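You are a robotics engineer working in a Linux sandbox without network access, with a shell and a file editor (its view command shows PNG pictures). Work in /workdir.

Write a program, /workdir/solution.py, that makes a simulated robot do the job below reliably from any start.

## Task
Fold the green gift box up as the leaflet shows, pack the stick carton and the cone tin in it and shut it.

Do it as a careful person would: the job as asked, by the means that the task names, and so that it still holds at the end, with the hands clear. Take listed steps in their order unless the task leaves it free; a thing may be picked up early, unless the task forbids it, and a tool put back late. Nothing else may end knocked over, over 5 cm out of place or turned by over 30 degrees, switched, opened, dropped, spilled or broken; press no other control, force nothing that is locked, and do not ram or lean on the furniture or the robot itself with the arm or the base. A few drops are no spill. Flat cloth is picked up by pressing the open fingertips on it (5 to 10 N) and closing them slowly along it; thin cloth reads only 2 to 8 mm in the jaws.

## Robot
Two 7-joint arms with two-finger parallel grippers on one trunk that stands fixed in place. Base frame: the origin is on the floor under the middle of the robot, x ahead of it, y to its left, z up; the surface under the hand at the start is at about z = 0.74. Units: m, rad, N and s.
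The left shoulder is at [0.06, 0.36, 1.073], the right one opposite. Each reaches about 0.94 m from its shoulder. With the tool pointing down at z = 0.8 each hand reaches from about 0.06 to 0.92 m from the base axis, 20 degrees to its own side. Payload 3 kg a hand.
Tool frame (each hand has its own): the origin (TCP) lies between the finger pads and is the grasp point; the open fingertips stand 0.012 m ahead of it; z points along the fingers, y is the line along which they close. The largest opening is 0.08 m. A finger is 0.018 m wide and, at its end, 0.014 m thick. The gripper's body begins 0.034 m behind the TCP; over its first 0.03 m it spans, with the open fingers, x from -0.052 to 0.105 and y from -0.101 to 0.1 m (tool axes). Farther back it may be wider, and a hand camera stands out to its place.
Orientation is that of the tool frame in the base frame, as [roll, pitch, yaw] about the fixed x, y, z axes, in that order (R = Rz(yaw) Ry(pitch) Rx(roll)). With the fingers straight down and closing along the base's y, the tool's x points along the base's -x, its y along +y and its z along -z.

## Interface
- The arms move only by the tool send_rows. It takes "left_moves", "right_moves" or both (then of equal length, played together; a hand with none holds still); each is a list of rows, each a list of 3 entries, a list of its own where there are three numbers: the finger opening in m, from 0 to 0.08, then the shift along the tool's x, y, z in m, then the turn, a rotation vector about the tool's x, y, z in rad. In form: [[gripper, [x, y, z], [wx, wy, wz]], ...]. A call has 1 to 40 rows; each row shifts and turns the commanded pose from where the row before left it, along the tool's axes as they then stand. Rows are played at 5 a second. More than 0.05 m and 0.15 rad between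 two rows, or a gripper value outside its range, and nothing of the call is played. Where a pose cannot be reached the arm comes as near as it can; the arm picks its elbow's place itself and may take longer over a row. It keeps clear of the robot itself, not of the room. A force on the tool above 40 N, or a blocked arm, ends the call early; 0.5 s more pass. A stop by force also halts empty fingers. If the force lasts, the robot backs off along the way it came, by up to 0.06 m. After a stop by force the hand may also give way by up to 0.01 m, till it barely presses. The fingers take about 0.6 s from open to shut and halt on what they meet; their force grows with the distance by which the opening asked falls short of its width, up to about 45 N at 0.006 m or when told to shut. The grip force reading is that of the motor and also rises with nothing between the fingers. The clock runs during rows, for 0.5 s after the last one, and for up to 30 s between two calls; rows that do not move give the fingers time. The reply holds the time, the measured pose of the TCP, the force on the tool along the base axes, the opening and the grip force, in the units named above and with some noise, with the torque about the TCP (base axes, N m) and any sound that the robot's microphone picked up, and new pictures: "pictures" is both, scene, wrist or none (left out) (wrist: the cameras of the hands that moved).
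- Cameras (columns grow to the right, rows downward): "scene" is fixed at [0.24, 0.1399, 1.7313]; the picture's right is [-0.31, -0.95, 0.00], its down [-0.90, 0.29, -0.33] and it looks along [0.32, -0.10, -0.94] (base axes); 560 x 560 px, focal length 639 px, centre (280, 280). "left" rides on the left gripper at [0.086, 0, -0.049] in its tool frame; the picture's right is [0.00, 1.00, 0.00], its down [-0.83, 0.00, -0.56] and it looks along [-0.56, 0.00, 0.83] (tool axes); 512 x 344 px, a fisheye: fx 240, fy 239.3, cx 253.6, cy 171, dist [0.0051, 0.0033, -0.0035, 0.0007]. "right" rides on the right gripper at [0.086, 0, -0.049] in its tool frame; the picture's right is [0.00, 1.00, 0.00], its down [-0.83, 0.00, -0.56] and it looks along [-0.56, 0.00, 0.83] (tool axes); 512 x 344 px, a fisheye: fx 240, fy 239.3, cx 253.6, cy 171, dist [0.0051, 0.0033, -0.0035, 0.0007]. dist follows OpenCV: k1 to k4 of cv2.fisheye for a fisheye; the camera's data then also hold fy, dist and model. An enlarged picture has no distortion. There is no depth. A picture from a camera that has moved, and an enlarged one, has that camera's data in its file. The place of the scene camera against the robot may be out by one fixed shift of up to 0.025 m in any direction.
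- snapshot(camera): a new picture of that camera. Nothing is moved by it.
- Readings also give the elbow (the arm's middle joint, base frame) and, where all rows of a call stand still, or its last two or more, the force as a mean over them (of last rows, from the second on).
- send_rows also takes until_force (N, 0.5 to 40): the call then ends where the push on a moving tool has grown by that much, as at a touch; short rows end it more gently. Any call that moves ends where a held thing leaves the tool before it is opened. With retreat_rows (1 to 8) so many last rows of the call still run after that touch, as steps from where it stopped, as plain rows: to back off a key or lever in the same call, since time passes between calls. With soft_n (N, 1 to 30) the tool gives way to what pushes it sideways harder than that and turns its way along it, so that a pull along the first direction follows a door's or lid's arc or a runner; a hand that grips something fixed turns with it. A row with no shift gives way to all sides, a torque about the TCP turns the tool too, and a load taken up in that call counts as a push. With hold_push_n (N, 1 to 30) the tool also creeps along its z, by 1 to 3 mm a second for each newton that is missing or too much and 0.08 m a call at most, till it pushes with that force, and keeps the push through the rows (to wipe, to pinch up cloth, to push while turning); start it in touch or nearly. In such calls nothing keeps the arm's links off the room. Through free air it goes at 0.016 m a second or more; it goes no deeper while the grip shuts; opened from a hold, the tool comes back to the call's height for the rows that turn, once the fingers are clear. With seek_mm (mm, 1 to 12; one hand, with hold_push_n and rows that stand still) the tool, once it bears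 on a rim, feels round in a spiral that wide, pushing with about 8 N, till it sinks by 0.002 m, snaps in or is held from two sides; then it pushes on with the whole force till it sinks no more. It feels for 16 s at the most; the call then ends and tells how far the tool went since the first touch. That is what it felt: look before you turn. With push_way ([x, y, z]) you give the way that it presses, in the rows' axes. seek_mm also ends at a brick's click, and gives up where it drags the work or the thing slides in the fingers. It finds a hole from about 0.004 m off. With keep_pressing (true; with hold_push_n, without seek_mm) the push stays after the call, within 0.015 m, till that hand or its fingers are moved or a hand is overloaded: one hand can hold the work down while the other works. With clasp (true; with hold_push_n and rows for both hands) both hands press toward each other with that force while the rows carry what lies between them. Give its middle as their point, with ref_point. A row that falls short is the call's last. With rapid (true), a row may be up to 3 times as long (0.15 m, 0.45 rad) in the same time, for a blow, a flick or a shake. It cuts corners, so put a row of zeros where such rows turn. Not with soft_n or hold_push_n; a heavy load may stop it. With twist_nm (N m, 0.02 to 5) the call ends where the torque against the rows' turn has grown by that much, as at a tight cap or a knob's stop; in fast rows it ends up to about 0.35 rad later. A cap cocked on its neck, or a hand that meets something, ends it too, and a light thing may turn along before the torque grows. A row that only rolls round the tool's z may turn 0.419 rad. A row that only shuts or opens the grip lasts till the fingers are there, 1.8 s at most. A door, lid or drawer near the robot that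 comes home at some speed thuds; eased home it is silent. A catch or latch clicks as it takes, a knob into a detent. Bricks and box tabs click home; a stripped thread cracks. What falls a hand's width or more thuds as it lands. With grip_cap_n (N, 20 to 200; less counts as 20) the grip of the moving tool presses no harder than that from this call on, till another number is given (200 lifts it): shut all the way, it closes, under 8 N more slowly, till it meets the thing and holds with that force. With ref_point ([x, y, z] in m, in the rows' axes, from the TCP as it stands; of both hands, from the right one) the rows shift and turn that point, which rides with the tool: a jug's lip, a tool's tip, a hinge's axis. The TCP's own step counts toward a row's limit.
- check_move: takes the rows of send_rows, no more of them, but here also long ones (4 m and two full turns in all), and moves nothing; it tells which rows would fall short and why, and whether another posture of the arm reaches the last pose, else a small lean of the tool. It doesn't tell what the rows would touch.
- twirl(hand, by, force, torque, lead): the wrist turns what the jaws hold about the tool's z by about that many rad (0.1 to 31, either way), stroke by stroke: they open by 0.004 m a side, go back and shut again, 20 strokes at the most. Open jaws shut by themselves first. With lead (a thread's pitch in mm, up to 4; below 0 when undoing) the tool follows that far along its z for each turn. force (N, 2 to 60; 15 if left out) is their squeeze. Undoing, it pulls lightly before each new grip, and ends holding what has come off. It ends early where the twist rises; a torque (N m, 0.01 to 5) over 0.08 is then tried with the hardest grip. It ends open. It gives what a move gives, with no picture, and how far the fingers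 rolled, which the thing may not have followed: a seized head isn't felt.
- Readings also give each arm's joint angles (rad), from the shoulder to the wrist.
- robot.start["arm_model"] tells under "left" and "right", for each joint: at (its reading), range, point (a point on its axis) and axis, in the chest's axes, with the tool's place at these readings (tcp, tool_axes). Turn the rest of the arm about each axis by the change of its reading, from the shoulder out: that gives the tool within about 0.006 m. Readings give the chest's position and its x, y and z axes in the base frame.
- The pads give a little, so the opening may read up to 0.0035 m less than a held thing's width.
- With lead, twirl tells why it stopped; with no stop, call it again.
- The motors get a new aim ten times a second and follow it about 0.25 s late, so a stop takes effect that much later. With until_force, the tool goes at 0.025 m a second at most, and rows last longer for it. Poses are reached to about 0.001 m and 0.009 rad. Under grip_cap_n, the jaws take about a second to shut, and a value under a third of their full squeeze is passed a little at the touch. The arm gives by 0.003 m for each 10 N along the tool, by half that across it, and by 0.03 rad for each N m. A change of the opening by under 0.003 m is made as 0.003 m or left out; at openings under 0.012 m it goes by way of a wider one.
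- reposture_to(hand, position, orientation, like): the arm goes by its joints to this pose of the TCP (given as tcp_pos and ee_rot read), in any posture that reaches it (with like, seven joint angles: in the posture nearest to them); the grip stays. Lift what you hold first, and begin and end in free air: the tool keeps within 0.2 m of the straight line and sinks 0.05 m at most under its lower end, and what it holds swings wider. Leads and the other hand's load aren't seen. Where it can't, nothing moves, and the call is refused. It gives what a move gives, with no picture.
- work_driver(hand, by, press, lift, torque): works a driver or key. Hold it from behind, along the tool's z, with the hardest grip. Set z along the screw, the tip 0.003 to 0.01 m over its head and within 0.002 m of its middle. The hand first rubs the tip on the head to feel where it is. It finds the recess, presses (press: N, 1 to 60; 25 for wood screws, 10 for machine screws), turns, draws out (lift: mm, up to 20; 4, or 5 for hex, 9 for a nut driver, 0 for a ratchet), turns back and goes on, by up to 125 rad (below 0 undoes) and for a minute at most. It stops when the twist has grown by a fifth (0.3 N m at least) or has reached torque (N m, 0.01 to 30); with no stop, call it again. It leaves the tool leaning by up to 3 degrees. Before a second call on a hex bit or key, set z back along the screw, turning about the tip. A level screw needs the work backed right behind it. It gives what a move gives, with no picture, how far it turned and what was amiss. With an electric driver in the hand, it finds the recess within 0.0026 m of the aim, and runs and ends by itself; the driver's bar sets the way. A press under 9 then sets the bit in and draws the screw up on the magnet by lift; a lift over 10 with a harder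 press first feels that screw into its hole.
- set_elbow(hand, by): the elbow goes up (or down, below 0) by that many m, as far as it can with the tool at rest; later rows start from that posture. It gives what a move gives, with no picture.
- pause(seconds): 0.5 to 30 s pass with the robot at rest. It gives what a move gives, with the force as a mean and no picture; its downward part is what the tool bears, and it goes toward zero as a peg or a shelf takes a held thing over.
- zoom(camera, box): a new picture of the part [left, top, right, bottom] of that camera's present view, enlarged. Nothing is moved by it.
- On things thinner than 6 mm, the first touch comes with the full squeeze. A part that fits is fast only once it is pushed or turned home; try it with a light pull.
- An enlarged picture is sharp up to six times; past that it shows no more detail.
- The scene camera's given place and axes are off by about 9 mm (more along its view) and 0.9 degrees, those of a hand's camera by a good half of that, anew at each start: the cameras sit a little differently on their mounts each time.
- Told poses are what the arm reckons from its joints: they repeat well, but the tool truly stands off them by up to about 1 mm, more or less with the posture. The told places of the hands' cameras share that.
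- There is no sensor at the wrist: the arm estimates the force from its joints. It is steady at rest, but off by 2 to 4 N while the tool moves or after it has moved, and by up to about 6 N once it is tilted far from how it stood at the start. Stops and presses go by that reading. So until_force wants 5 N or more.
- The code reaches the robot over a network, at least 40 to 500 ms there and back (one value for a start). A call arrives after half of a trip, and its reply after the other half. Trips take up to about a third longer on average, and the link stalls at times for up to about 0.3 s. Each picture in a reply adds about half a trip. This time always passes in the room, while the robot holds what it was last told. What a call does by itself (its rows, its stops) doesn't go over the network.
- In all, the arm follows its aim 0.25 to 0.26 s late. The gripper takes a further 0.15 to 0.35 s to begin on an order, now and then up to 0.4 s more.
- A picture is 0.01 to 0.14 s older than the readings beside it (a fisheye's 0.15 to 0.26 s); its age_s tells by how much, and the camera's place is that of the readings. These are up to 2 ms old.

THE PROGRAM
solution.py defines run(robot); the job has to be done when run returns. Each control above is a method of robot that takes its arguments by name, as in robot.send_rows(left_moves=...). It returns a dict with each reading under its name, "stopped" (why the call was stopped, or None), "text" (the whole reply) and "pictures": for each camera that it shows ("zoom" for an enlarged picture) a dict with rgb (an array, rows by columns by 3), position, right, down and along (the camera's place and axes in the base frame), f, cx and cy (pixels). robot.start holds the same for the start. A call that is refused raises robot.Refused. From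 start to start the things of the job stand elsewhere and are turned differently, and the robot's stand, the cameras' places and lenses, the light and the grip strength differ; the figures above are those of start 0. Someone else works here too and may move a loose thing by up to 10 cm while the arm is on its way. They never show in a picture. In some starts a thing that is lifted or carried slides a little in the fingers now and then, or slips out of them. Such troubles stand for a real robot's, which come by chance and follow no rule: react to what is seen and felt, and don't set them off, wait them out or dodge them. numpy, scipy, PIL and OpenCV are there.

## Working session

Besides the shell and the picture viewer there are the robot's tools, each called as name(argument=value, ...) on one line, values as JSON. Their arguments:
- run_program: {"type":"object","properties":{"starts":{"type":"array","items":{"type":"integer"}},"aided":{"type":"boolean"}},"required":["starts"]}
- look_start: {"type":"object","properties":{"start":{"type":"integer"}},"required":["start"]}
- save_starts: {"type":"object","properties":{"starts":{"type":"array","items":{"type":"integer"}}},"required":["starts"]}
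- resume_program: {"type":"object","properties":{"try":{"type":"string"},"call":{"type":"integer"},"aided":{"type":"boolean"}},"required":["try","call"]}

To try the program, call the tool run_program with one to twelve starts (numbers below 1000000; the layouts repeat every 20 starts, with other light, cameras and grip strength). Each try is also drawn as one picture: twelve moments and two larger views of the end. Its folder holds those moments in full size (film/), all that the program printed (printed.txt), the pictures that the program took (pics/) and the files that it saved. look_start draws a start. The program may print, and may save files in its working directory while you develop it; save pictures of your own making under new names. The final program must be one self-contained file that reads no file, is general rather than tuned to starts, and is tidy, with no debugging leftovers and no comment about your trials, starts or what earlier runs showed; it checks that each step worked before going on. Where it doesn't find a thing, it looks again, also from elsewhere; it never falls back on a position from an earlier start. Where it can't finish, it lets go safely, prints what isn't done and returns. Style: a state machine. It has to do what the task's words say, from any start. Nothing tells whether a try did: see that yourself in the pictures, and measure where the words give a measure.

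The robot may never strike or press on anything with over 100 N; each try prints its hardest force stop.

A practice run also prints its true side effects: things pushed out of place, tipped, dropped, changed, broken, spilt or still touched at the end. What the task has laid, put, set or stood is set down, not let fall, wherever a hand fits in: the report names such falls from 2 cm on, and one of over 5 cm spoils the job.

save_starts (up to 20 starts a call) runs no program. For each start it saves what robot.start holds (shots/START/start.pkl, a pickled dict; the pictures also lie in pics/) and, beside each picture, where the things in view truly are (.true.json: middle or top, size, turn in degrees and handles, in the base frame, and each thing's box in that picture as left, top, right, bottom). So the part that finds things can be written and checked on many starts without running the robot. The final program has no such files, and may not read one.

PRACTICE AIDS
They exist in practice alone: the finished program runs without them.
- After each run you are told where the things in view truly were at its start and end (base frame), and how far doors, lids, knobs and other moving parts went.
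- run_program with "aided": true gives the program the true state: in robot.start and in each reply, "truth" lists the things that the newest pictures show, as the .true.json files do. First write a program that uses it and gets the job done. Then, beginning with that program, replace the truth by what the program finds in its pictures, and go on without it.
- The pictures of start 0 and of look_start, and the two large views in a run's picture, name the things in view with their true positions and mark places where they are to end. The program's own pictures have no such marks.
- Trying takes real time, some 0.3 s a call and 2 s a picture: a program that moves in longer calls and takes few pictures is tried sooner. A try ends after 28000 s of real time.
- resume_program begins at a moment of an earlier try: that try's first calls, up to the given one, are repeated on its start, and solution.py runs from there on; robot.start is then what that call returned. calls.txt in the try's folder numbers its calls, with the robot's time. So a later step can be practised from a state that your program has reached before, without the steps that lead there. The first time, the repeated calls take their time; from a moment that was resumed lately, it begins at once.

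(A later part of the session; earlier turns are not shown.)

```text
truly, parts that move: green gift box left back ear turns from 90 (shut) to 0 (open) degrees: 0 at the start, -20.1 to 90 on the way, 89.5 at the end; green gift box left lid wing turns from 90 (shut) to 0 (open) degrees: 0 at the start, 0 to 162.6 on the way, 95.7 at the end; green gift box left inner wall turns from 90 (shut) to 0 (open) degrees: 0 at the start, 0 to 109.7 on the way, 92.4 at the end; green gift box left wall top turns from 90 (shut) to 0 (open) degrees: 0 at the start, -0.5 to 98.9 on the way, 86.9 at the end; green gift box left outer wall turns from 90 (shut) to 0 (open) degrees: 0 at the start, 0 to 90.4 on the way, 89.6 at the end; green gift box right inner wall turns from 90 (shut) to 0 (open) degrees: 0 at the start, 0 to 104.2 on the way, 90.3 at the end; green gift box right wall top turns from 90 (shut) to 0 (open) degrees: 0 at the start, 0 to 99.2 on the way, 89 at the end; green gift box right outer wall turns from 90 (shut) to 0 (open) degrees: -0 at the start, -0 to 90.4 on the way, 89.5 at the end

start 305: the program ran to its end; ended at 703 s after 255 calls; force stops 0; side effects: stick carton was let fall 3 cm into its place; picture: runs/135_start305/film.png
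truly, at the start (base frame, m): green gift box middle [0.585, 0.051, 0.741], turned -142.0 degrees; stick carton middle [0.651, 0.311, 0.749], turned 130.0 degrees; green gift box inside top [0.588, 0.047, 0.743], turned -142.0 degrees; cone tin middle [0.581, -0.338, 0.749], turned -66.0 degrees; green gift box right lid wing middle [0.596, -0.16, 0.741], turned to 0.0 degrees (shut 90.0, open 0.0); green gift box tuck flap middle [0.74, -0.151, 0.741], turned to -0.0 degrees (shut 90.0, open 0.0); green gift box left front ear middle [0.636, 0.198, 0.741], turned to -0.0 degrees (shut 90.0, open 0.0); green gift box lid middle [0.69, -0.086, 0.741], turned to -0.0 degrees (shut 90.0, open 0.0); green gift box front wall middle [0.532, 0.119, 0.741], turned to 0.0 degrees (shut 90.0, open 0.0); green gift box right back ear middle [0.534, -0.096, 0.741], turned to 0.0 degrees (shut 90.0, open 0.0); green gift box left outer wall middle [0.696, 0.135, 0.741], turned to -0.0 degrees (shut 90.0, open 0.0); green gift box left wall top middle [0.722, 0.156, 0.741], turned to 0.0 degrees (shut 90.0, open 0.0); green gift box left inner wall middle [0.749, 0.176, 0.741], turned to 0.0 degrees (shut 90.0, open 0.0); green gift box back wall middle [0.638, -0.019, 0.741], turned to -0.0 degrees (shut 90.0, open 0.0); green gift box left lid wing middle [0.785, -0.014, 0.741], turned to 0.0 degrees (shut 90.0, open 0.0); green gift box right outer wall middle [0.475, -0.034, 0.741], turned to -0.0 degrees (shut 90.0, open 0.0)
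truly, at the end (base frame, m): green gift box right wall top middle [0.481, -0.047, 0.803], turned to 88.8 degrees (shut 90.0, open 0.0); green gift box left wall top middle [0.475, 0.163, 0.803], turned to 88.8 degrees (shut 90.0, open 0.0); green gift box right outer wall middle [0.481, -0.05, 0.772], turned to 89.5 degrees (shut 90.0, open 0.0); green gift box left outer wall middle [0.474, 0.167, 0.772], turned to 89.5 degrees (shut 90.0, open 0.0); green gift box right inner wall middle [0.481, -0.043, 0.773], turned to 90.5 degrees (shut 90.0, open 0.0); green gift box right lid wing middle [0.481, -0.036, 0.779], turned to 97.6 degrees (shut 90.0, open 0.0); green gift box left lid wing middle [0.475, 0.153, 0.779], turned to 96.1 degrees (shut 90.0, open 0.0); green gift box left inner wall middle [0.475, 0.16, 0.773], turned to 90.5 degrees (shut 90.0, open 0.0); green gift box lid middle [0.478, 0.058, 0.801], turned to 90.4 degrees (shut 90.0, open 0.0); green gift box front wall middle [0.421, 0.057, 0.772], turned to 89.2 degrees (shut 90.0, open 0.0)
truly, parts that move: green gift box right lid wing turns from 90 (shut) to 0 (open) degrees: 0 at the start, 0 to 165.3 on the way, 97.6 at the end; green gift box tuck flap turns from 90 (shut) to 0 (open) degrees: -0 at the start, -0.9 to 116 on the way, 89.2 at the end; green gift box left front ear turns from 90 (shut) to 0 (open) degrees: -0 at the start, -61 to 90 on the way, 89.5 at the end; green gift box lid turns from 90 (shut) to 0 (open) degrees: -0 at the start, -0.9 to 90.4 on the way, 90.4 at the end; green gift box front wall turns from 90 (shut) to 0 (open) degrees: 0 at the start, -0.8 to 155.6 on the way, 89.2 at the end; green gift box right back ear turns from 90 (shut) to 0 (open) degrees: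 0 at the start, -18.8 to 90 on the way, 89.5 at the end; green gift box left outer wall turns from 90 (shut) to 0 (open) degrees: -0 at the start, -0 to 90.4 on the way, 89.5 at the end; green gift box left wall top turns from 90 (shut) to 0 (open) degrees: 0 at the start, -0.5 to 98.9 on the way, 88.8 at the end

start 307: the program ran to its end; ended at 656 s after 258 calls; force stops 0; side effects: stick carton was let fall 4 cm into its place; picture: runs/135_start307/film.png
truly, at the start (base frame, m): green gift box middle [0.546, -0.105, 0.741], turned -77.0 degrees; stick carton middle [0.551, 0.315, 0.749], turned 63.0 degrees; green gift box inside top [0.55, -0.105, 0.743], turned -77.0 degrees; cone tin middle [0.494, -0.349, 0.749], turned 19.0 degrees; green gift box left back ear middle [0.601, 0.04, 0.741], turned to 0.0 degrees (shut 90.0, open 0.0); green gift box left inner wall middle [0.501, 0.096, 0.741], turned to 0.0 degrees (shut 90.0, open 0.0); green gift box left wall top middle [0.508, 0.063, 0.741], turned to 0.0 degrees (shut 90.0, open 0.0); green gift box left outer wall middle [0.516, 0.03, 0.741], turned to -0.0 degrees (shut 90.0, open 0.0); green gift box left lid wing middle [0.689, 0.049, 0.741], turned to 0.0 degrees (shut 90.0, open 0.0); green gift box right inner wall middle [0.59, -0.307, 0.741], turned to 0.0 degrees (shut 90.0, open 0.0); green gift box right wall top middle [0.583, -0.274, 0.741], turned to 0.0 degrees (shut 90.0, open 0.0); green gift box left front ear middle [0.434, 0.003, 0.741], turned to -0.0 degrees (shut 90.0, open 0.0); green gift box right outer wall middle [0.576, -0.241, 0.741], turned to 0.0 degrees (shut 90.0, open 0.0); green gift box right front ear middle [0.49, -0.251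, 0.741], turned to -0.0 degrees (shut 90.0, open 0.0); green gift box back wall middle [0.631, -0.087, 0.741], turned to -0.0 degrees (shut 90.0, open 0.0); green gift box right back ear middle [0.658, -0.214, 0.741], turned to 0.0 degrees (shut 90.0, open 0.0)
truly, at the end (base frame, m): green gift box right wall top middle [0.486, -0.045, 0.803], turned to 87.6 degrees (shut 90.0, open 0.0); green gift box left wall top middle [0.477, 0.165, 0.803], turned to 87.4 degrees (shut 90.0, open 0.0); green gift box right outer wall middle [0.486, -0.049, 0.772], turned to 89.5 degrees (shut 90.0, open 0.0); green gift box left outer wall middle [0.477, 0.168, 0.772], turned to 89.6 degrees (shut 90.0, open 0.0); green gift box right inner wall middle [0.486, -0.041, 0.773], turned to 91.7 degrees (shut 90.0, open 0.0); green gift box left inner wall middle [0.477, 0.161, 0.773], turned to 91.9 degrees (shut 90.0, open 0.0); green gift box lid middle [0.482, 0.06, 0.801], turned to 90.9 degrees (shut 90.0, open 0.0); green gift box front wall middle [0.425, 0.057, 0.772], turned to 89.2 degrees (shut 90.0, open 0.0)
truly, parts that move: green gift box left back ear turns from 90 (shut) to 0 (open) degrees: 0 at the start, -20.3 to 90 on the way, 89.5 at the end; green gift box left inner wall turns from 90 (shut) to 0 (open) degrees: 0 at the start, 0 to 110 on the way, 91.9 at the end; green gift box left wall top turns from 90 (shut) to 0 (open) degrees: 0 at the start, -0.5 to 98.7 on the way, 87.4 at the end; green gift box left outer wall turns from 90 (shut) to 0 (open) degrees: -0 at the start, -0 to 90.4 on the way, 89.6 at the end; green gift box left lid wing turns from 90 (shut) to 0 (open) degrees: 0 at the start, 0 to 163.2 on the way, 95.6 at the end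; green gift box right inner wall turns from 90 (shut) to 0 (open) degrees: 0 at the start, 0 to 109.9 on the way, 91.7 at the end; green gift box right wall top turns from 90 (shut) to 0 (open) degrees: 0 at the start, 0 to 99.1 on the way, 87.6 at the end; green gift box left front ear turns from 90 (shut) to 0 (open) degrees: -0 at the start, -47.1 to 90 on the way, 89.5 at the end

start 310: the program ran to its end; ended at 621 s after 273 calls; force stops 0; side effects: stick carton was let fall 3 cm into its place; picture: runs/135_start310/film.png
truly, at the start (base frame, m): green gift box middle [0.526, -0.097, 0.741], turned -135.0 degrees; stick carton middle [0.601, 0.264, 0.749], turned -117.0 degrees; green gift box inside top [0.529, -0.1, 0.743], turned -135.0 degrees; cone tin middle [0.615, -0.505, 0.749], turned -34.0 degrees; green gift box left front ear middle [0.557, 0.056, 0.741], turned to -0.0 degrees (shut 90.0, open 0.0); green gift box left inner wall middle [0.671, 0.05, 0.741], turned to -0.0 degrees (shut 90.0, open 0.0); green gift box left wall top middle [0.648, 0.026, 0.741], turned to -0.0 degrees (shut 90.0, open 0.0); green gift box left outer wall middle [0.624, 0.002, 0.741], turned to -0.0 degrees (shut 90.0, open 0.0); green gift box right lid wing middle [0.565, -0.304, 0.742], turned to 0.0 degrees (shut 90.0, open 0.0); green gift box right back ear middle [0.495, -0.249, 0.742], turned to -0.0 degrees (shut 90.0, open 0.0); green gift box right inner wall middle [0.381, -0.243, 0.741], turned to -0.0 degrees (shut 90.0, open 0.0); green gift box right wall top middle [0.404, -0.219, 0.741], turned to -0.0 degrees (shut 90.0, open 0.0); green gift box right outer wall middle [0.428, -0.195, 0.741], turned to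 -0.0 degrees (shut 90.0, open 0.0); green gift box front wall middle [0.465, -0.036, 0.741], turned to 0.0 degrees (shut 90.0, open 0.0); green gift box left back ear middle [0.679, -0.065, 0.742], turned to 0.0 degrees (shut 90.0, open 0.0); green gift box lid middle [0.649, -0.218, 0.742], turned to -0.0 degrees (shut 90.0, open 0.0)
truly, at the end (base frame, m): green gift box middle [0.477, 0.06, 0.741], turned -90.0 degrees; green gift box right wall top middle [0.477, -0.045, 0.803], turned to 88.0 degrees (shut 90.0, open 0.0); green gift box left wall top middle [0.476, 0.165, 0.803], turned to 89.0 degrees (shut 90.0, open 0.0); green gift box right outer wall middle [0.477, -0.049, 0.772], turned to 89.5 degrees (shut 90.0, open 0.0); green gift box left outer wall middle [0.476, 0.168, 0.772], turned to 89.5 degrees (shut 90.0, open 0.0); green gift box right lid wing middle [0.477, -0.035, 0.779], turned to 96.2 degrees (shut 90.0, open 0.0); green gift box right inner wall middle [0.477, -0.041, 0.773], turned to 91.4 degrees (shut 90.0, open 0.0); green gift box left lid wing middle [0.477, 0.156, 0.779], turned to 93.3 degrees (shut 90.0, open 0.0); green gift box left inner wall middle [0.476, 0.161, 0.773], turned to 90.3 degrees (shut 90.0, open 0.0); green gift box lid middle [0.477, 0.06, 0.801], turned to 90.1 degrees (shut 90.0, open 0.0); green gift box tuck flap middle [0.423, 0.06, 0.773], turned to 89.5 degrees (shut 90.0, open 0.0); green gift box front wall middle [0.42, 0.06, 0.772], turned to 89.2 degrees (shut 90.0, open 0.0); green gift box back wall middle [0.533, 0.06, 0.772], turned to 91.2 degrees (shut 90.0, open 0.0); folded orange t-shirt middle [0.519, 0.672, 0.791], turned -90.0 degrees; folded orange t-shirt middle [0.526,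 0.672, 0.771], turned -89.0 degrees; folded orange t-shirt middle [0.513, 0.678, 0.75], turned -91.0 degrees
truly, parts that move: green gift box left front ear turns from 90 (shut) to 0 (open) degrees: -0 at the start, -43.6 to 90 on the way, 89.5 at the end; green gift box left inner wall turns from 90 (shut) to 0 (open) degrees: -0 at the start, -0 to 108.4 on the way, 90.3 at the end; green gift box left wall top turns from 90 (shut) to 0 (open) degrees: -0 at the start, -0.5 to 99 on the way, 89 at the end; green gift box left outer wall turns from 90 (shut) to 0 (open) degrees: -0 at the start, -0 to 90.4 on the way, 89.5 at the end; green gift box right lid wing turns from 90 (shut) to 0 (open) degrees: 0 at the start, 0 to 165.6 on the way, 96.2 at the end; green gift box right back ear turns from 90 (shut) to 0 (open) degrees: -0 at the start, -18 to 90 on the way, 89.5 at the end; green gift box right inner wall turns from 90 (shut) to 0 (open) degrees: -0 at the start, -0 to 109.9 on the way, 91.4 at the end; green gift box right wall top turns from 90 (shut) to 0 (open) degrees: -0 at the start, -0 to 99.2 on the way, 88 at the end
tin: the fingers missed the cone tin

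start 311: the program ran to its end; ended at 731 s after 266 calls; force stops 0; side effects: stick carton was let fall 4 cm into its place; picture: runs/135_start311/film.png
truly, at the start (base frame, m): green gift box middle [0.476, 0.071, 0.741], turned -64.0 degrees; stick carton middle [0.465, 0.429, 0.749], turned 138.0 degrees; green gift box inside top [0.48, 0.073, 0.743], turned -64.0 degrees; cone tin middle [0.542, -0.269, 0.749], turned -58.0 degrees; green gift box left lid wing middle [0.58, 0.254, 0.741], turned to 0.0 degrees (shut 90.0, open 0.0); green gift box left back ear middle [0.497, 0.225, 0.741], turned to 0.0 degrees (shut 90.0, open 0.0); green gift box left inner wall middle [0.387, 0.256, 0.741], turned to 0.0 degrees (shut 90.0, open 0.0); green gift box left wall top middle [0.401, 0.226, 0.741], turned to 0.0 degrees (shut 90.0, open 0.0); green gift box right inner wall middle [0.566, -0.115, 0.741], turned to 0.0 degrees (shut 90.0, open 0.0); green gift box left outer wall middle [0.416, 0.196, 0.741], turned to -0.0 degrees (shut 90.0, open 0.0); green gift box right wall top middle [0.552, -0.085, 0.741], turned to 0.0 degrees (shut 90.0, open 0.0); green gift box right outer wall middle [0.537, -0.054, 0.741], turned to 0.0 degrees (shut 90.0, open 0.0); green gift box lid middle [0.632, 0.146, 0.741], turned to -0.0 degrees (shut 90.0, open 0.0); green gift box right back ear middle [0.61, -0.009, 0.741], turned to 0.0 degrees (shut 90.0, open 0.0); green gift box tuck flap middle [0.705, 0.182, 0.741], turned to -0.0 degrees (shut 90.0, open 0.0); green gift box back wall middle [0.555, 0.109, 0.741], turned to -0.0 degrees (shut 90.0, open 0.0)
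truly, at the end (base frame, m): green gift box right wall top middle [0.478, -0.047, 0.803], turned to 87.7 degrees (shut 90.0, open 0.0); green gift box left wall top middle [0.479, 0.163, 0.803], turned to 88.0 degrees (shut 90.0, open 0.0); green gift box right outer wall middle [0.478, -0.051, 0.772], turned to 89.5 degrees (shut 90.0, open 0.0); green gift box left outer wall middle [0.479, 0.166, 0.772], turned to 89.6 degrees (shut 90.0, open 0.0); green gift box right inner wall middle [0.478, -0.044, 0.773], turned to 91.6 degrees (shut 90.0, open 0.0); green gift box left inner wall middle [0.479, 0.159, 0.773], turned to 91.3 degrees (shut 90.0, open 0.0); green gift box lid middle [0.479, 0.058, 0.8], turned to 91.0 degrees (shut 90.0, open 0.0); green gift box front wall middle [0.422, 0.058, 0.772], turned to 89.2 degrees (shut 90.0, open 0.0)
truly, parts that move: green gift box left lid wing turns from 90 (shut) to 0 (open) degrees: 0 at the start, 0 to 162 on the way, 95.3 at the end; green gift box left back ear turns from 90 (shut) to 0 (open) degrees: 0 at the start, -20.6 to 90 on the way, 89.5 at the end; green gift box left inner wall turns from 90 (shut) to 0 (open) degrees: 0 at the start, 0 to 107.8 on the way, 91.3 at the end; green gift box left wall top turns from 90 (shut) to 0 (open) degrees: 0 at the start, -0.5 to 99 on the way, 88 at the end; green gift box right inner wall turns from 90 (shut) to 0 (open) degrees: 0 at the start, 0 to 109.7 on the way, 91.6 at the end; green gift box left outer wall turns from 90 (shut) to 0 (open) degrees: -0 at the start, -0 to 90.4 on the way, 89.6 at the end; green gift box right wall top turns from 90 (shut) to 0 (open) degrees: 0 at the start, 0 to 99.2 on the way, 87.7 at the end; green gift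 box right outer wall turns from 90 (shut) to 0 (open) degrees: 0 at the start, 0 to 90.4 on the way, 89.5 at the end

start 312: the program ran to its end; ended at 594 s after 259 calls; force stops 0; side effects: stick carton was let fall 3 cm into its place; picture: runs/135_start312/film.png
truly, at the start (base frame, m): green gift box middle [0.53, 0.049, 0.741], turned -117.0 degrees; stick carton middle [0.635, 0.422, 0.749], turned 115.0 degrees; green gift box inside top [0.534, 0.047, 0.743], turned -117.0 degrees; cone tin middle [0.503, -0.269, 0.749], turned 147.0 degrees; green gift box right lid wing middle [0.629, -0.137, 0.741], turned to 0.0 degrees (shut 90.0, open 0.0); green gift box left front ear middle [0.514, 0.204, 0.741], turned to -0.0 degrees (shut 90.0, open 0.0); green gift box right back ear middle [0.547, -0.106, 0.741], turned to 0.0 degrees (shut 90.0, open 0.0); green gift box lid middle [0.684, -0.03, 0.741], turned to -0.0 degrees (shut 90.0, open 0.0); green gift box tuck flap middle [0.756, -0.068, 0.741], turned to -0.0 degrees (shut 90.0, open 0.0); green gift box left outer wall middle [0.594, 0.172, 0.741], turned to -0.0 degrees (shut 90.0, open 0.0); green gift box left wall top middle [0.61, 0.202, 0.741], turned to 0.0 degrees (shut 90.0, open 0.0); green gift box left inner wall middle [0.625, 0.232, 0.741], turned to 0.0 degrees (shut 90.0, open 0.0); green gift box back wall middle [0.608, 0.009, 0.741], turned to -0.0 degrees (shut 90.0, open 0.0); green gift box front wall middle [0.453, 0.089, 0.741], turned to 0.0 degrees (shut 90.0, open 0.0); green gift box right outer wall middle [0.467, -0.075, 0.741], turned to -0.0 degrees (shut 90.0, open 0.0); green gift box right wall top middle [0.451, -0.105, 0.741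], turned to 0.0 degrees (shut 90.0, open 0.0)
truly, at the end (base frame, m): green gift box right wall top middle [0.482, -0.045, 0.803], turned to 87.9 degrees (shut 90.0, open 0.0); green gift box left wall top middle [0.477, 0.165, 0.803], turned to 86.6 degrees (shut 90.0, open 0.0); green gift box right outer wall middle [0.482, -0.049, 0.772], turned to 89.5 degrees (shut 90.0, open 0.0); green gift box left outer wall middle [0.477, 0.168, 0.772], turned to 89.6 degrees (shut 90.0, open 0.0); green gift box right inner wall middle [0.482, -0.042, 0.773], turned to 91.4 degrees (shut 90.0, open 0.0); green gift box left inner wall middle [0.477, 0.161, 0.773], turned to 92.7 degrees (shut 90.0, open 0.0); green gift box lid middle [0.48, 0.06, 0.8], turned to 91.0 degrees (shut 90.0, open 0.0); green gift box front wall middle [0.423, 0.058, 0.772], turned to 89.2 degrees (shut 90.0, open 0.0)
truly, parts that move: green gift box right lid wing turns from 90 (shut) to 0 (open) degrees: 0 at the start, 0 to 163 on the way, 95.4 at the end; green gift box left front ear turns from 90 (shut) to 0 (open) degrees: -0 at the start, -42.6 to 90 on the way, 89.5 at the end; green gift box right back ear turns from 90 (shut) to 0 (open) degrees: 0 at the start, -17.7 to 90 on the way, 89.5 at the end; green gift box lid turns from 90 (shut) to 0 (open) degrees: -0 at the start, -0.9 to 91 on the way, 91 at the end; green gift box tuck flap turns from 90 (shut) to 0 (open) degrees: -0 at the start, -1 to 116.9 on the way, 88.6 at the end; green gift box left outer wall turns from 90 (shut) to 0 (open) degrees: -0 at the start, -0 to 90.4 on the way, 89.6 at the end; green gift box left wall top turns from 90 (shut) to 0 (open) degrees: 0 at the start, -0.5 to 98.6 on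 the way, 86.6 at the end; green gift box left inner wall turns from 90 (shut) to 0 (open) degrees: 0 at the start, 0 to 109.2 on the way, 92.7 at the end

start 313: the program ran to its end; ended at 665 s after 285 calls; force stops 0; side effects: stick carton was let fall 2 cm into its place; picture: runs/135_start313/film.png
truly, at the start (base frame, m): green gift box middle [0.492, -0.102, 0.741], turned 146.0 degrees; stick carton middle [0.449, 0.282, 0.749], turned -154.0 degrees; green gift box inside top [0.49, -0.106, 0.743], turned 146.0 degrees; cone tin middle [0.638, -0.348, 0.749], turned -173.0 degrees; green gift box left back ear middle [0.551, -0.246, 0.741], turned to 0.0 degrees (shut 90.0, open 0.0); green gift box left lid wing middle [0.493, -0.313, 0.741], turned to 0.0 degrees (shut 90.0, open 0.0); green gift box left outer wall middle [0.607, -0.181, 0.741], turned to -0.0 degrees (shut 90.0, open 0.0); green gift box left wall top middle [0.635, -0.2, 0.741], turned to 0.0 degrees (shut 90.0, open 0.0); green gift box left inner wall middle [0.662, -0.219, 0.741], turned to 0.0 degrees (shut 90.0, open 0.0); green gift box back wall middle [0.443, -0.174, 0.741], turned to -0.0 degrees (shut 90.0, open 0.0); green gift box lid middle [0.395, -0.245, 0.741], turned to -0.0 degrees (shut 90.0, open 0.0); green gift box left front ear middle [0.648, -0.105, 0.741], turned to -0.0 degrees (shut 90.0, open 0.0); green gift box right front ear middle [0.433, 0.042, 0.741], turned to -0.0 degrees (shut 90.0, open 0.0); green gift box tuck flap middle [0.348, -0.312, 0.741], turned to -0.0 degrees (shut 90.0, open 0.0); green gift box front wall middle [0.541, -0.031, 0.741], turned to 0.0 degrees (shut 90.0, open 0.0); green gift box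 right outer wall middle [0.377, -0.024, 0.741], turned to -0.0 degrees (shut 90.0, open 0.0)
truly, at the end (base frame, m): green gift box right wall top middle [0.484, -0.048, 0.803], turned to 88.9 degrees (shut 90.0, open 0.0); green gift box left wall top middle [0.481, 0.163, 0.803], turned to 87.2 degrees (shut 90.0, open 0.0); green gift box right outer wall middle [0.484, -0.051, 0.772], turned to 89.5 degrees (shut 90.0, open 0.0); green gift box left outer wall middle [0.481, 0.166, 0.772], turned to 89.5 degrees (shut 90.0, open 0.0); green gift box right inner wall middle [0.484, -0.044, 0.773], turned to 90.4 degrees (shut 90.0, open 0.0); green gift box left inner wall middle [0.481, 0.159, 0.773], turned to 92.1 degrees (shut 90.0, open 0.0); green gift box lid middle [0.483, 0.057, 0.8], turned to 90.9 degrees (shut 90.0, open 0.0); green gift box tuck flap middle [0.429, 0.056, 0.771], turned to 88.6 degrees (shut 90.0, open 0.0); green gift box front wall middle [0.426, 0.056, 0.772], turned to 89.2 degrees (shut 90.0, open 0.0); green gift box back wall middle [0.538, 0.058, 0.772], turned to 91.2 degrees (shut 90.0, open 0.0)
truly, parts that move: green gift box left back ear turns from 90 (shut) to 0 (open) degrees: 0 at the start, -19.5 to 90.1 on the way, 89.5 at the end; green gift box left lid wing turns from 90 (shut) to 0 (open) degrees: 0 at the start, 0 to 164.4 on the way, 96.2 at the end; green gift box left outer wall turns from 90 (shut) to 0 (open) degrees: -0 at the start, -0 to 90.4 on the way, 89.5 at the end; green gift box left wall top turns from 90 (shut) to 0 (open) degrees: 0 at the start, -0.5 to 99.1 on the way, 87.2 at the end; green gift box left inner wall turns from 90 (shut) to 0 (open) degrees: 0 at the start, 0 to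 109.6 on the way, 92.1 at the end; green gift box back wall turns from 90 (shut) to 0 (open) degrees: -0 at the start, -0.1 to 144.6 on the way, 91.2 at the end; green gift box lid turns from 90 (shut) to 0 (open) degrees: -0 at the start, -1.3 to 91 on the way, 90.9 at the end; green gift box left front ear turns from 90 (shut) to 0 (open) degrees: -0 at the start, -45.1 to 90.1 on the way, 89.5 at the end

start 314: the program ran to its end; ended at 726 s after 285 calls; force stops 0; side effects: stick carton was let fall 4 cm into its place; picture: runs/135_start314/film.png
truly, at the start (base frame, m): green gift box middle [0.441, -0.044, 0.741], turned -78.0 degrees; stick carton middle [0.5, 0.287, 0.749], turned 75.0 degrees; green gift box inside top [0.445, -0.043, 0.743], turned -78.0 degrees; cone tin middle [0.465, -0.462, 0.749], turned -121.0 degrees; green gift box left lid wing middle [0.584, 0.11, 0.741], turned to 0.0 degrees (shut 90.0, open 0.0); green gift box left back ear middle [0.496, 0.101, 0.741], turned to 0.0 degrees (shut 90.0, open 0.0); green gift box lid middle [0.609, -0.007, 0.741], turned to -0.0 degrees (shut 90.0, open 0.0); green gift box back wall middle [0.526, -0.025, 0.741], turned to -0.0 degrees (shut 90.0, open 0.0); green gift box left outer wall middle [0.411, 0.091, 0.741], turned to -0.0 degrees (shut 90.0, open 0.0); green gift box left wall top middle [0.403, 0.124, 0.741], turned to 0.0 degrees (shut 90.0, open 0.0); green gift box left inner wall middle [0.396, 0.157, 0.741], turned to 0.0 degrees (shut 90.0, open 0.0); green gift box tuck flap middle [0.689, 0.011, 0.741], turned to -0.0 degrees (shut 90.0, open 0.0); green gift box right inner wall middle [0.485, -0.246, 0.741], turned to 0.0 degrees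 (shut 90.0, open 0.0); green gift box left front ear middle [0.329, 0.064, 0.741], turned to -0.0 degrees (shut 90.0, open 0.0); green gift box right wall top middle [0.478, -0.213, 0.741], turned to 0.0 degrees (shut 90.0, open 0.0); green gift box right lid wing middle [0.636, -0.124, 0.741], turned to 0.0 degrees (shut 90.0, open 0.0)
truly, at the end (base frame, m): green gift box right wall top middle [0.481, -0.047, 0.803], turned to 88.6 degrees (shut 90.0, open 0.0); green gift box left wall top middle [0.478, 0.163, 0.803], turned to 86.7 degrees (shut 90.0, open 0.0); green gift box right outer wall middle [0.481, -0.05, 0.772], turned to 89.5 degrees (shut 90.0, open 0.0); green gift box left outer wall middle [0.478, 0.167, 0.772], turned to 89.6 degrees (shut 90.0, open 0.0); green gift box right inner wall middle [0.481, -0.043, 0.773], turned to 90.7 degrees (shut 90.0, open 0.0); green gift box right lid wing middle [0.481, -0.037, 0.778], turned to 96.0 degrees (shut 90.0, open 0.0); green gift box left inner wall middle [0.478, 0.16, 0.773], turned to 92.6 degrees (shut 90.0, open 0.0); green gift box lid middle [0.48, 0.058, 0.801], turned to 90.8 degrees (shut 90.0, open 0.0); green gift box tuck flap middle [0.425, 0.057, 0.771], turned to 88.8 degrees (shut 90.0, open 0.0); green gift box front wall middle [0.422, 0.057, 0.772], turned to 89.2 degrees (shut 90.0, open 0.0); green gift box back wall middle [0.535, 0.059, 0.772], turned to 91.2 degrees (shut 90.0, open 0.0); leaflet middle [0.862, -0.06, 0.873], turned -88.0 degrees; folded orange t-shirt middle [0.519, 0.722, 0.791], turned -90.0 degrees
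truly, parts that move: green gift box left lid wing turns from 90 (shut) to 0 (open) degrees: 0 at the start, 0 to 164.6 on the way, 95.6 at the end; green gift box left back ear turns from 90 (shut) to 0 (open) degrees: 0 at the start, -20 to 90 on the way, 89.5 at the end; green gift box lid turns from 90 (shut) to 0 (open) degrees: -0 at the start, -1 to 90.8 on the way, 90.8 at the end; green gift box back wall turns from 90 (shut) to 0 (open) degrees: -0 at the start, -0 to 144.8 on the way, 91.2 at the end; green gift box left outer wall turns from 90 (shut) to 0 (open) degrees: -0 at the start, -0 to 90.4 on the way, 89.6 at the end; green gift box left wall top turns from 90 (shut) to 0 (open) degrees: 0 at the start, -0.5 to 99.2 on the way, 86.7 at the end; green gift box left inner wall turns from 90 (shut) to 0 (open) degrees: 0 at the start, 0 to 110.4 on the way, 92.6 at the end; green gift box tuck flap turns from 90 (shut) to 0 (open) degrees: -0 at the start, -0.9 to 117.5 on the way, 88.8 at the end
left side: the left side did not lock

start 316: the program ran to its end; ended at 726 s after 307 calls; force stops 0; side effects: stick carton was let fall 3 cm into its place; picture: runs/135_start316/film.png
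truly, at the start (base frame, m): green gift box middle [0.51, -0.069, 0.741], turned 120.0 degrees; stick carton middle [0.38, 0.267, 0.749], turned 148.0 degrees; green gift box inside top [0.506, -0.071, 0.743], turned 120.0 degrees; cone tin middle [0.474, -0.43, 0.749], turned 76.0 degrees; green gift box left lid wing middle [0.42, -0.259, 0.741], turned to 0.0 degrees (shut 90.0, open 0.0); green gift box left back ear middle [0.501, -0.225, 0.741], turned to 0.0 degrees (shut 90.0, open 0.0); green gift box left wall top middle [0.597, -0.219, 0.741], turned to 0.0 degrees (shut 90.0, open 0.0); green gift box left inner wall middle [0.613, -0.247, 0.741], turned to 0.0 degrees (shut 90.0, open 0.0); green gift box left outer wall middle [0.58, -0.189, 0.741], turned to -0.0 degrees (shut 90.0, open 0.0); green gift box lid middle [0.361, -0.156, 0.741], turned to -0.0 degrees (shut 90.0, open 0.0); green gift box back wall middle [0.434, -0.113, 0.741], turned to -0.0 degrees (shut 90.0, open 0.0); green gift box right front ear middle [0.519, 0.086, 0.741], turned to -0.0 degrees (shut 90.0, open 0.0); green gift box tuck flap middle [0.29, -0.197, 0.741], turned to -0.0 degrees (shut 90.0, open 0.0); green gift box left front ear middle [0.649, -0.139, 0.741], turned to -0.0 degrees (shut 90.0, open 0.0); green gift box right inner wall middle [0.406, 0.109, 0.741], turned to 0.0 degrees (shut 90.0, open 0.0); green gift box right wall top middle [0.423, 0.08, 0.741], turned to 0.0 degrees (shut 90.0, open 0.0)
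truly, at the end (base frame, m): green gift box right wall top middle [0.49, -0.047, 0.803], turned to 88.2 degrees (shut 90.0, open 0.0); green gift box left wall top middle [0.48, 0.163, 0.803], turned to 86.7 degrees (shut 90.0, open 0.0); green gift box right outer wall middle [0.49, -0.05, 0.772], turned to 89.5 degrees (shut 90.0, open 0.0); green gift box left outer wall middle [0.48, 0.167, 0.772], turned to 89.6 degrees (shut 90.0, open 0.0); green gift box right inner wall middle [0.49, -0.043, 0.773], turned to 91.1 degrees (shut 90.0, open 0.0); green gift box left inner wall middle [0.48, 0.159, 0.773], turned to 92.6 degrees (shut 90.0, open 0.0); green gift box lid middle [0.485, 0.058, 0.8], turned to 91.2 degrees (shut 90.0, open 0.0); green gift box front wall middle [0.428, 0.055, 0.772], turned to 89.2 degrees (shut 90.0, open 0.0); green gift box back wall middle [0.541, 0.061, 0.772], turned to 91.2 degrees (shut 90.0, open 0.0); leaflet middle [0.82, -0.118, 0.873], turned -88.0 degrees; folded orange t-shirt middle [0.469, 0.722, 0.791], turned -90.0 degrees
truly, parts that move: green gift box left lid wing turns from 90 (shut) to 0 (open) degrees: 0 at the start, 0 to 162.2 on the way, 95.1 at the end; green gift box left back ear turns from 90 (shut) to 0 (open) degrees: 0 at the start, -20 to 90 on the way, 89.5 at the end; green gift box left wall top turns from 90 (shut) to 0 (open) degrees: 0 at the start, -0.6 to 99 on the way, 86.7 at the end; green gift box left inner wall turns from 90 (shut) to 0 (open) degrees: 0 at the start, 0 to 111 on the way, 92.6 at the end; green gift box left outer wall turns from 90 (shut) to 0 (open) degrees: -0 at the start, -0 to 90.4 on the way, 89.6 at the end; green gift box lid turns from 90 (shut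) to 0 (open) degrees: -0 at the start, -0.9 to 91.2 on the way, 91.2 at the end; green gift box back wall turns from 90 (shut) to 0 (open) degrees: -0 at the start, -0 to 144.8 on the way, 91.2 at the end; green gift box right front ear turns from 90 (shut) to 0 (open) degrees: -0 at the start, -44.1 to 90 on the way, 89.5 at the end
left side: the left side did not lock

start 322: the program ran to its end; ended at 709 s after 305 calls; force stops 2, the hardest at 40 N; side effects: stick carton was let fall 4 cm into its place; picture: runs/135_start322/film.png
truly, at the start (base frame, m): green gift box middle [0.5, 0.034, 0.741], turned 140.0 degrees; stick carton middle [0.448, 0.419, 0.749], turned -41.0 degrees; green gift box inside top [0.497, 0.031, 0.743], turned 140.0 degrees; cone tin middle [0.503, -0.359, 0.749], turned 111.0 degrees; green gift box right front ear middle [0.455, 0.183, 0.741], turned to -0.0 degrees (shut 90.0, open 0.0); green gift box front wall middle [0.556, 0.1, 0.741], turned to 0.0 degrees (shut 90.0, open 0.0); green gift box right outer wall middle [0.393, 0.123, 0.741], turned to -0.0 degrees (shut 90.0, open 0.0); green gift box right wall top middle [0.367, 0.145, 0.741], turned to 0.0 degrees (shut 90.0, open 0.0); green gift box right inner wall middle [0.342, 0.166, 0.741], turned to 0.0 degrees (shut 90.0, open 0.0); green gift box left inner wall middle [0.658, -0.099, 0.741], turned to 0.0 degrees (shut 90.0, open 0.0); green gift box left wall top middle [0.632, -0.077, 0.741], turned to 0.0 degrees (shut 90.0, open 0.0); green gift box left back ear middle [0.545, -0.115, 0.741], turned to 0.0 degrees (shut 90.0, open 0.0); green gift box left outer wall middle [0.606, -0.056, 0.741], turned to -0.0 degrees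 (shut 90.0, open 0.0); green gift box right back ear middle [0.345, 0.051, 0.741], turned to 0.0 degrees (shut 90.0, open 0.0); green gift box left lid wing middle [0.48, -0.176, 0.741], turned to 0.0 degrees (shut 90.0, open 0.0); green gift box left front ear middle [0.655, 0.016, 0.741], turned to -0.0 degrees (shut 90.0, open 0.0)
truly, at the end (base frame, m): green gift box right wall top middle [0.491, -0.049, 0.803], turned to 88.3 degrees (shut 90.0, open 0.0); green gift box left wall top middle [0.477, 0.161, 0.803], turned to 88.2 degrees (shut 90.0, open 0.0); green gift box right outer wall middle [0.491, -0.052, 0.772], turned to 89.5 degrees (shut 90.0, open 0.0); green gift box left outer wall middle [0.477, 0.164, 0.772], turned to 89.5 degrees (shut 90.0, open 0.0); green gift box right inner wall middle [0.491, -0.045, 0.773], turned to 91.1 degrees (shut 90.0, open 0.0); green gift box left inner wall middle [0.478, 0.157, 0.773], turned to 91.1 degrees (shut 90.0, open 0.0); green gift box lid middle [0.484, 0.056, 0.801], turned to 90.8 degrees (shut 90.0, open 0.0); green gift box front wall middle [0.427, 0.052, 0.772], turned to 89.3 degrees (shut 90.0, open 0.0); leaflet middle [0.832, 0.093, 0.873], turned -90.0 degrees
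truly, parts that move: green gift box right front ear turns from 90 (shut) to 0 (open) degrees: -0 at the start, -54.1 to 90 on the way, 89.5 at the end; green gift box front wall turns from 90 (shut) to 0 (open) degrees: 0 at the start, -0.1 to 153.5 on the way, 89.3 at the end; green gift box right outer wall turns from 90 (shut) to 0 (open) degrees: -0 at the start, -0 to 90.4 on the way, 89.5 at the end; green gift box right wall top turns from 90 (shut) to 0 (open) degrees: 0 at the start, 0 to 99.2 on the way, 88.3 at the end; green gift box right inner wall turns from 90 (shut) to 0 (open) degrees: 0 at the start, 0 to 109.4 on the way, 91.1 at the end; green gift box left inner wall turns from 90 (shut) to 0 (open) degrees: 0 at the start, 0 to 108.6 on the way, 91.1 at the end; green gift box left wall top turns from 90 (shut) to 0 (open) degrees: 0 at the start, -0.6 to 99 on the way, 88.2 at the end; green gift box left back ear turns from 90 (shut) to 0 (open) degrees: 0 at the start, -20.5 to 90 on the way, 89.5 at the end
front wall: the front stands at 9 degrees
```

```bash
cd /workdir && python3 - <<'EOF'
from PIL import Image, ImageDraw
import glob, numpy as np
runs=sorted(glob.glob('runs/135_start*'))
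W,H=384,258
im=Image.new('RGB',(W*4,H*6))
for i,r in enumerate(runs):
    ps=sorted(p for p in glob.glob(r+'/pics/*.png') if 'scene' not in p)
    def purple(p):
        a=np.asarray(Image.open(p).convert('RGB')).astype(int)
        return ((a[...,2]>a[...,1]+18)&(a[...,0]>a[...,1]+8)).sum()
    best=max(ps[-14:-2],key=purple)
    for j,p in enumerate((best,ps[-1])):
        a=Image.open(p).convert('RGB').resize((W,H)); ImageDraw.Draw(a).text((4,4),r[-3:]+' '+p.split('/')[-1],fill=(255,255,0))
        im.paste(a,((i%2*2+j)*W,i//2*H))
im.save('tmp/v135.png')
EOF
cat runs/135_start*/printed.txt | sort | uniq -c; cmp solution.py tmp/final_c.py && cmp solution.py runs/135_start300/solution.py && echo same
```

```text
      1 carton: an item slipped from the fingers
      1 carton: the stick carton was not seen clearly
      1 front wall: the front stands at 9 degrees
      2 left side: the left side did not lock
      1 tin: the fingers missed the cone tin
same
```

View /workdir/tmp/v135.png

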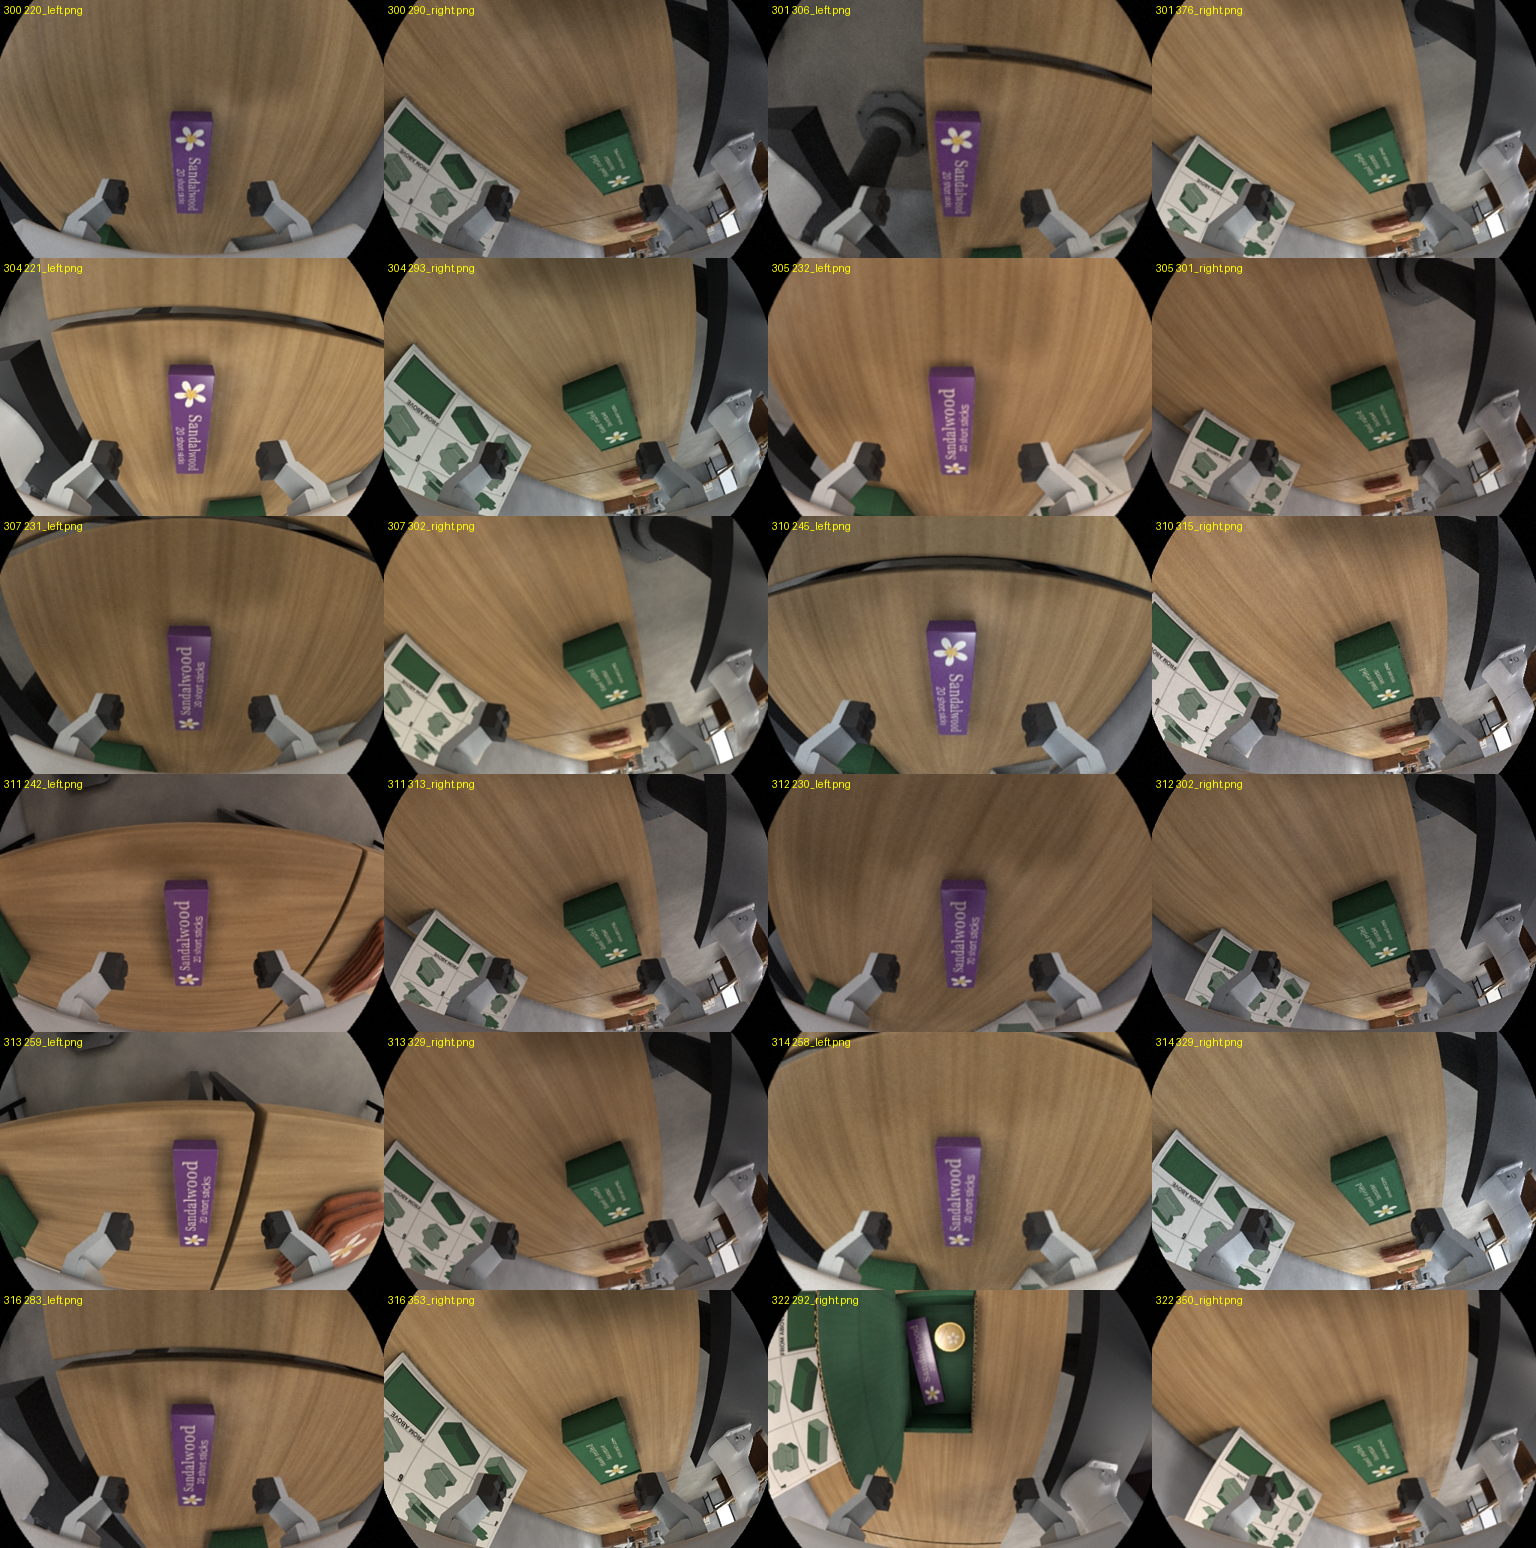

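```bash
cd /workdir && cmp solution.py tmp/final_c.py && echo same && python3 -m py_compile solution.py && wc -l solution.py && ls && ls -dt */ | head
```

```text
same
1859 solution.py
__pycache__
dev
pics
runs
shots
solution.py
src
start0
tmp
__pycache__/
tmp/
runs/
dev/
src/
shots/
pics/
start0/
```

```bash
cd /workdir && ls -t runs | head -15; d=$(ls -dt runs/* | head -1); echo $d; ls $d | head -20; ls $d/pics | tail -40 | tr '\n' ' '; cat $d/printed.txt | tail -30
```

```text
135_start314
135_start316
135_start322
135_start301
135_start311
135_start313
135_start305
135_start307
135_start310
135_start304
135_start312
135_start300
134_start136
134_start233
134_start201
runs/135_start314
calls.txt
film
film.png
pics
printed.txt
solution.py
223_right.json 223_right.png 243_left.json 243_left.png 244_right.json 244_right.png 246_right.json 246_right.png 255_left.json 255_left.png 256_right.json 256_right.png 258_left.json 258_left.png 266_left.json 266_left.png 267_right.json 267_right.png 270_left.json 270_left.png 276_right.json 276_right.png 285_left.json 285_left.png 286_right.json 286_right.png 290_left.json 290_left.png 300_left.json 300_left.png 301_right.json 301_right.png 315_left.json 315_left.png 316_right.json 316_right.png 328_left.json 328_left.png 329_right.json 329_right.png left side: the left side did not lock
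```

```bash
cd /workdir && grep -n "def inspect" -A45 solution.py
```

```text
1691:    def inspect(self):
1692-        """Looks into the box: both items must lie in it, clear of where the lid's flaps come down."""
1693-        arms, views = self.arms, []
1694-        for s in NAME:
1695-            arms.move(to(s, self.box.hand((s * 150, -40, 240), -90 + s * 90, gap=80)),
1696-                      to(s, self.box.hand((-s * 50, -30, 240), -90 + s * 90, side=-s * 10)))
1697-            views += arms.views(s)
1698-            inside = footprint(self.box, (-105, -58), (105, 58))
1699-            seen = {item: best_sighting(views, self.card, item, inside, CARD) for item in (TIN, CARTON)}
1700-            arms.move(to(s, self.box.hand((s * 150, -40, 240), -90 + s * 90)))
1701-            self.overlook(s)
1702-            if all(sighting and sighting.whole for sighting in seen.values()):
1703-                break
1704-        for item, state in ((TIN, "tin"), (CARTON, "carton")):
1705-            if not seen[item]:
1706-                return state
1707-            self.items.pop(item, None)
1708-        if self.tries["inspection"] < 5 and any(self.straighten(item, seen[item].frame) for item in seen):
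1709-            return "inspection"
1710-
1711-    def straighten(self, item, lying):
1712-        """Drags an item by its top if it lies too near the front or a side; tells whether it did."""
1713-        box, way = self.box, cs(wrap(lying.yaw - self.box.yaw, 180))
1714-        middle = box.local(lying.o)[:2]
1715-        half = abs(way) * (item.length - item.width) / 2 + item.width / 2
1716-        if item is CARTON:
1717-            half = (abs(way) * item.length + abs(way[::-1]) * item.width) / 2
1718-        if abs(middle[0]) + half[0] < 91 and middle[1] - half[1] > -51:
1719-            return False
1720-        shift = middle.clip(half - (80, 43), (80, 55) - half) - middle
1721-        s = LEFT if middle[0] < 0 else RIGHT
1722-        spot = middle + way * np.clip(s * 40 - middle[0] - shift[0] / 2, *vec(-0.4, 0.4) * item.length)
1723-        self.arms.move(to(s, box.hand((s * 200, -40, 150), gap=0)), to(s, dragging_pose(box, s, spot, 120)),
1724-                       to(s, dragging_pose(box, s, spot, 28)))
1725-        self.arms.work(to(s, dragging_pose(box, s, spot, 19.5), 4), rest(),
1726-                       to(s, dragging_pose(box, s, spot + shift, 19.5), step=3), rest(),
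1727-                       to(s, dragging_pose(box, s, spot + shift, 25), 2), to(s, dragging_pose(box, s, spot, 120)),
1728-                       to(s, box.hand((s * 200, -40, 150))))
1729-        self.overlook(s)
1730-        self.look(*NAME)
1731-        return True
1732-
1733-    def wing(self, s):
1734-        """Overbends a wing of the lid, so that it will pass inside the side wall."""
1735-        arms, name = self.arms, f"{NAME[s]} wing"
1736-        self.draw_near()
```

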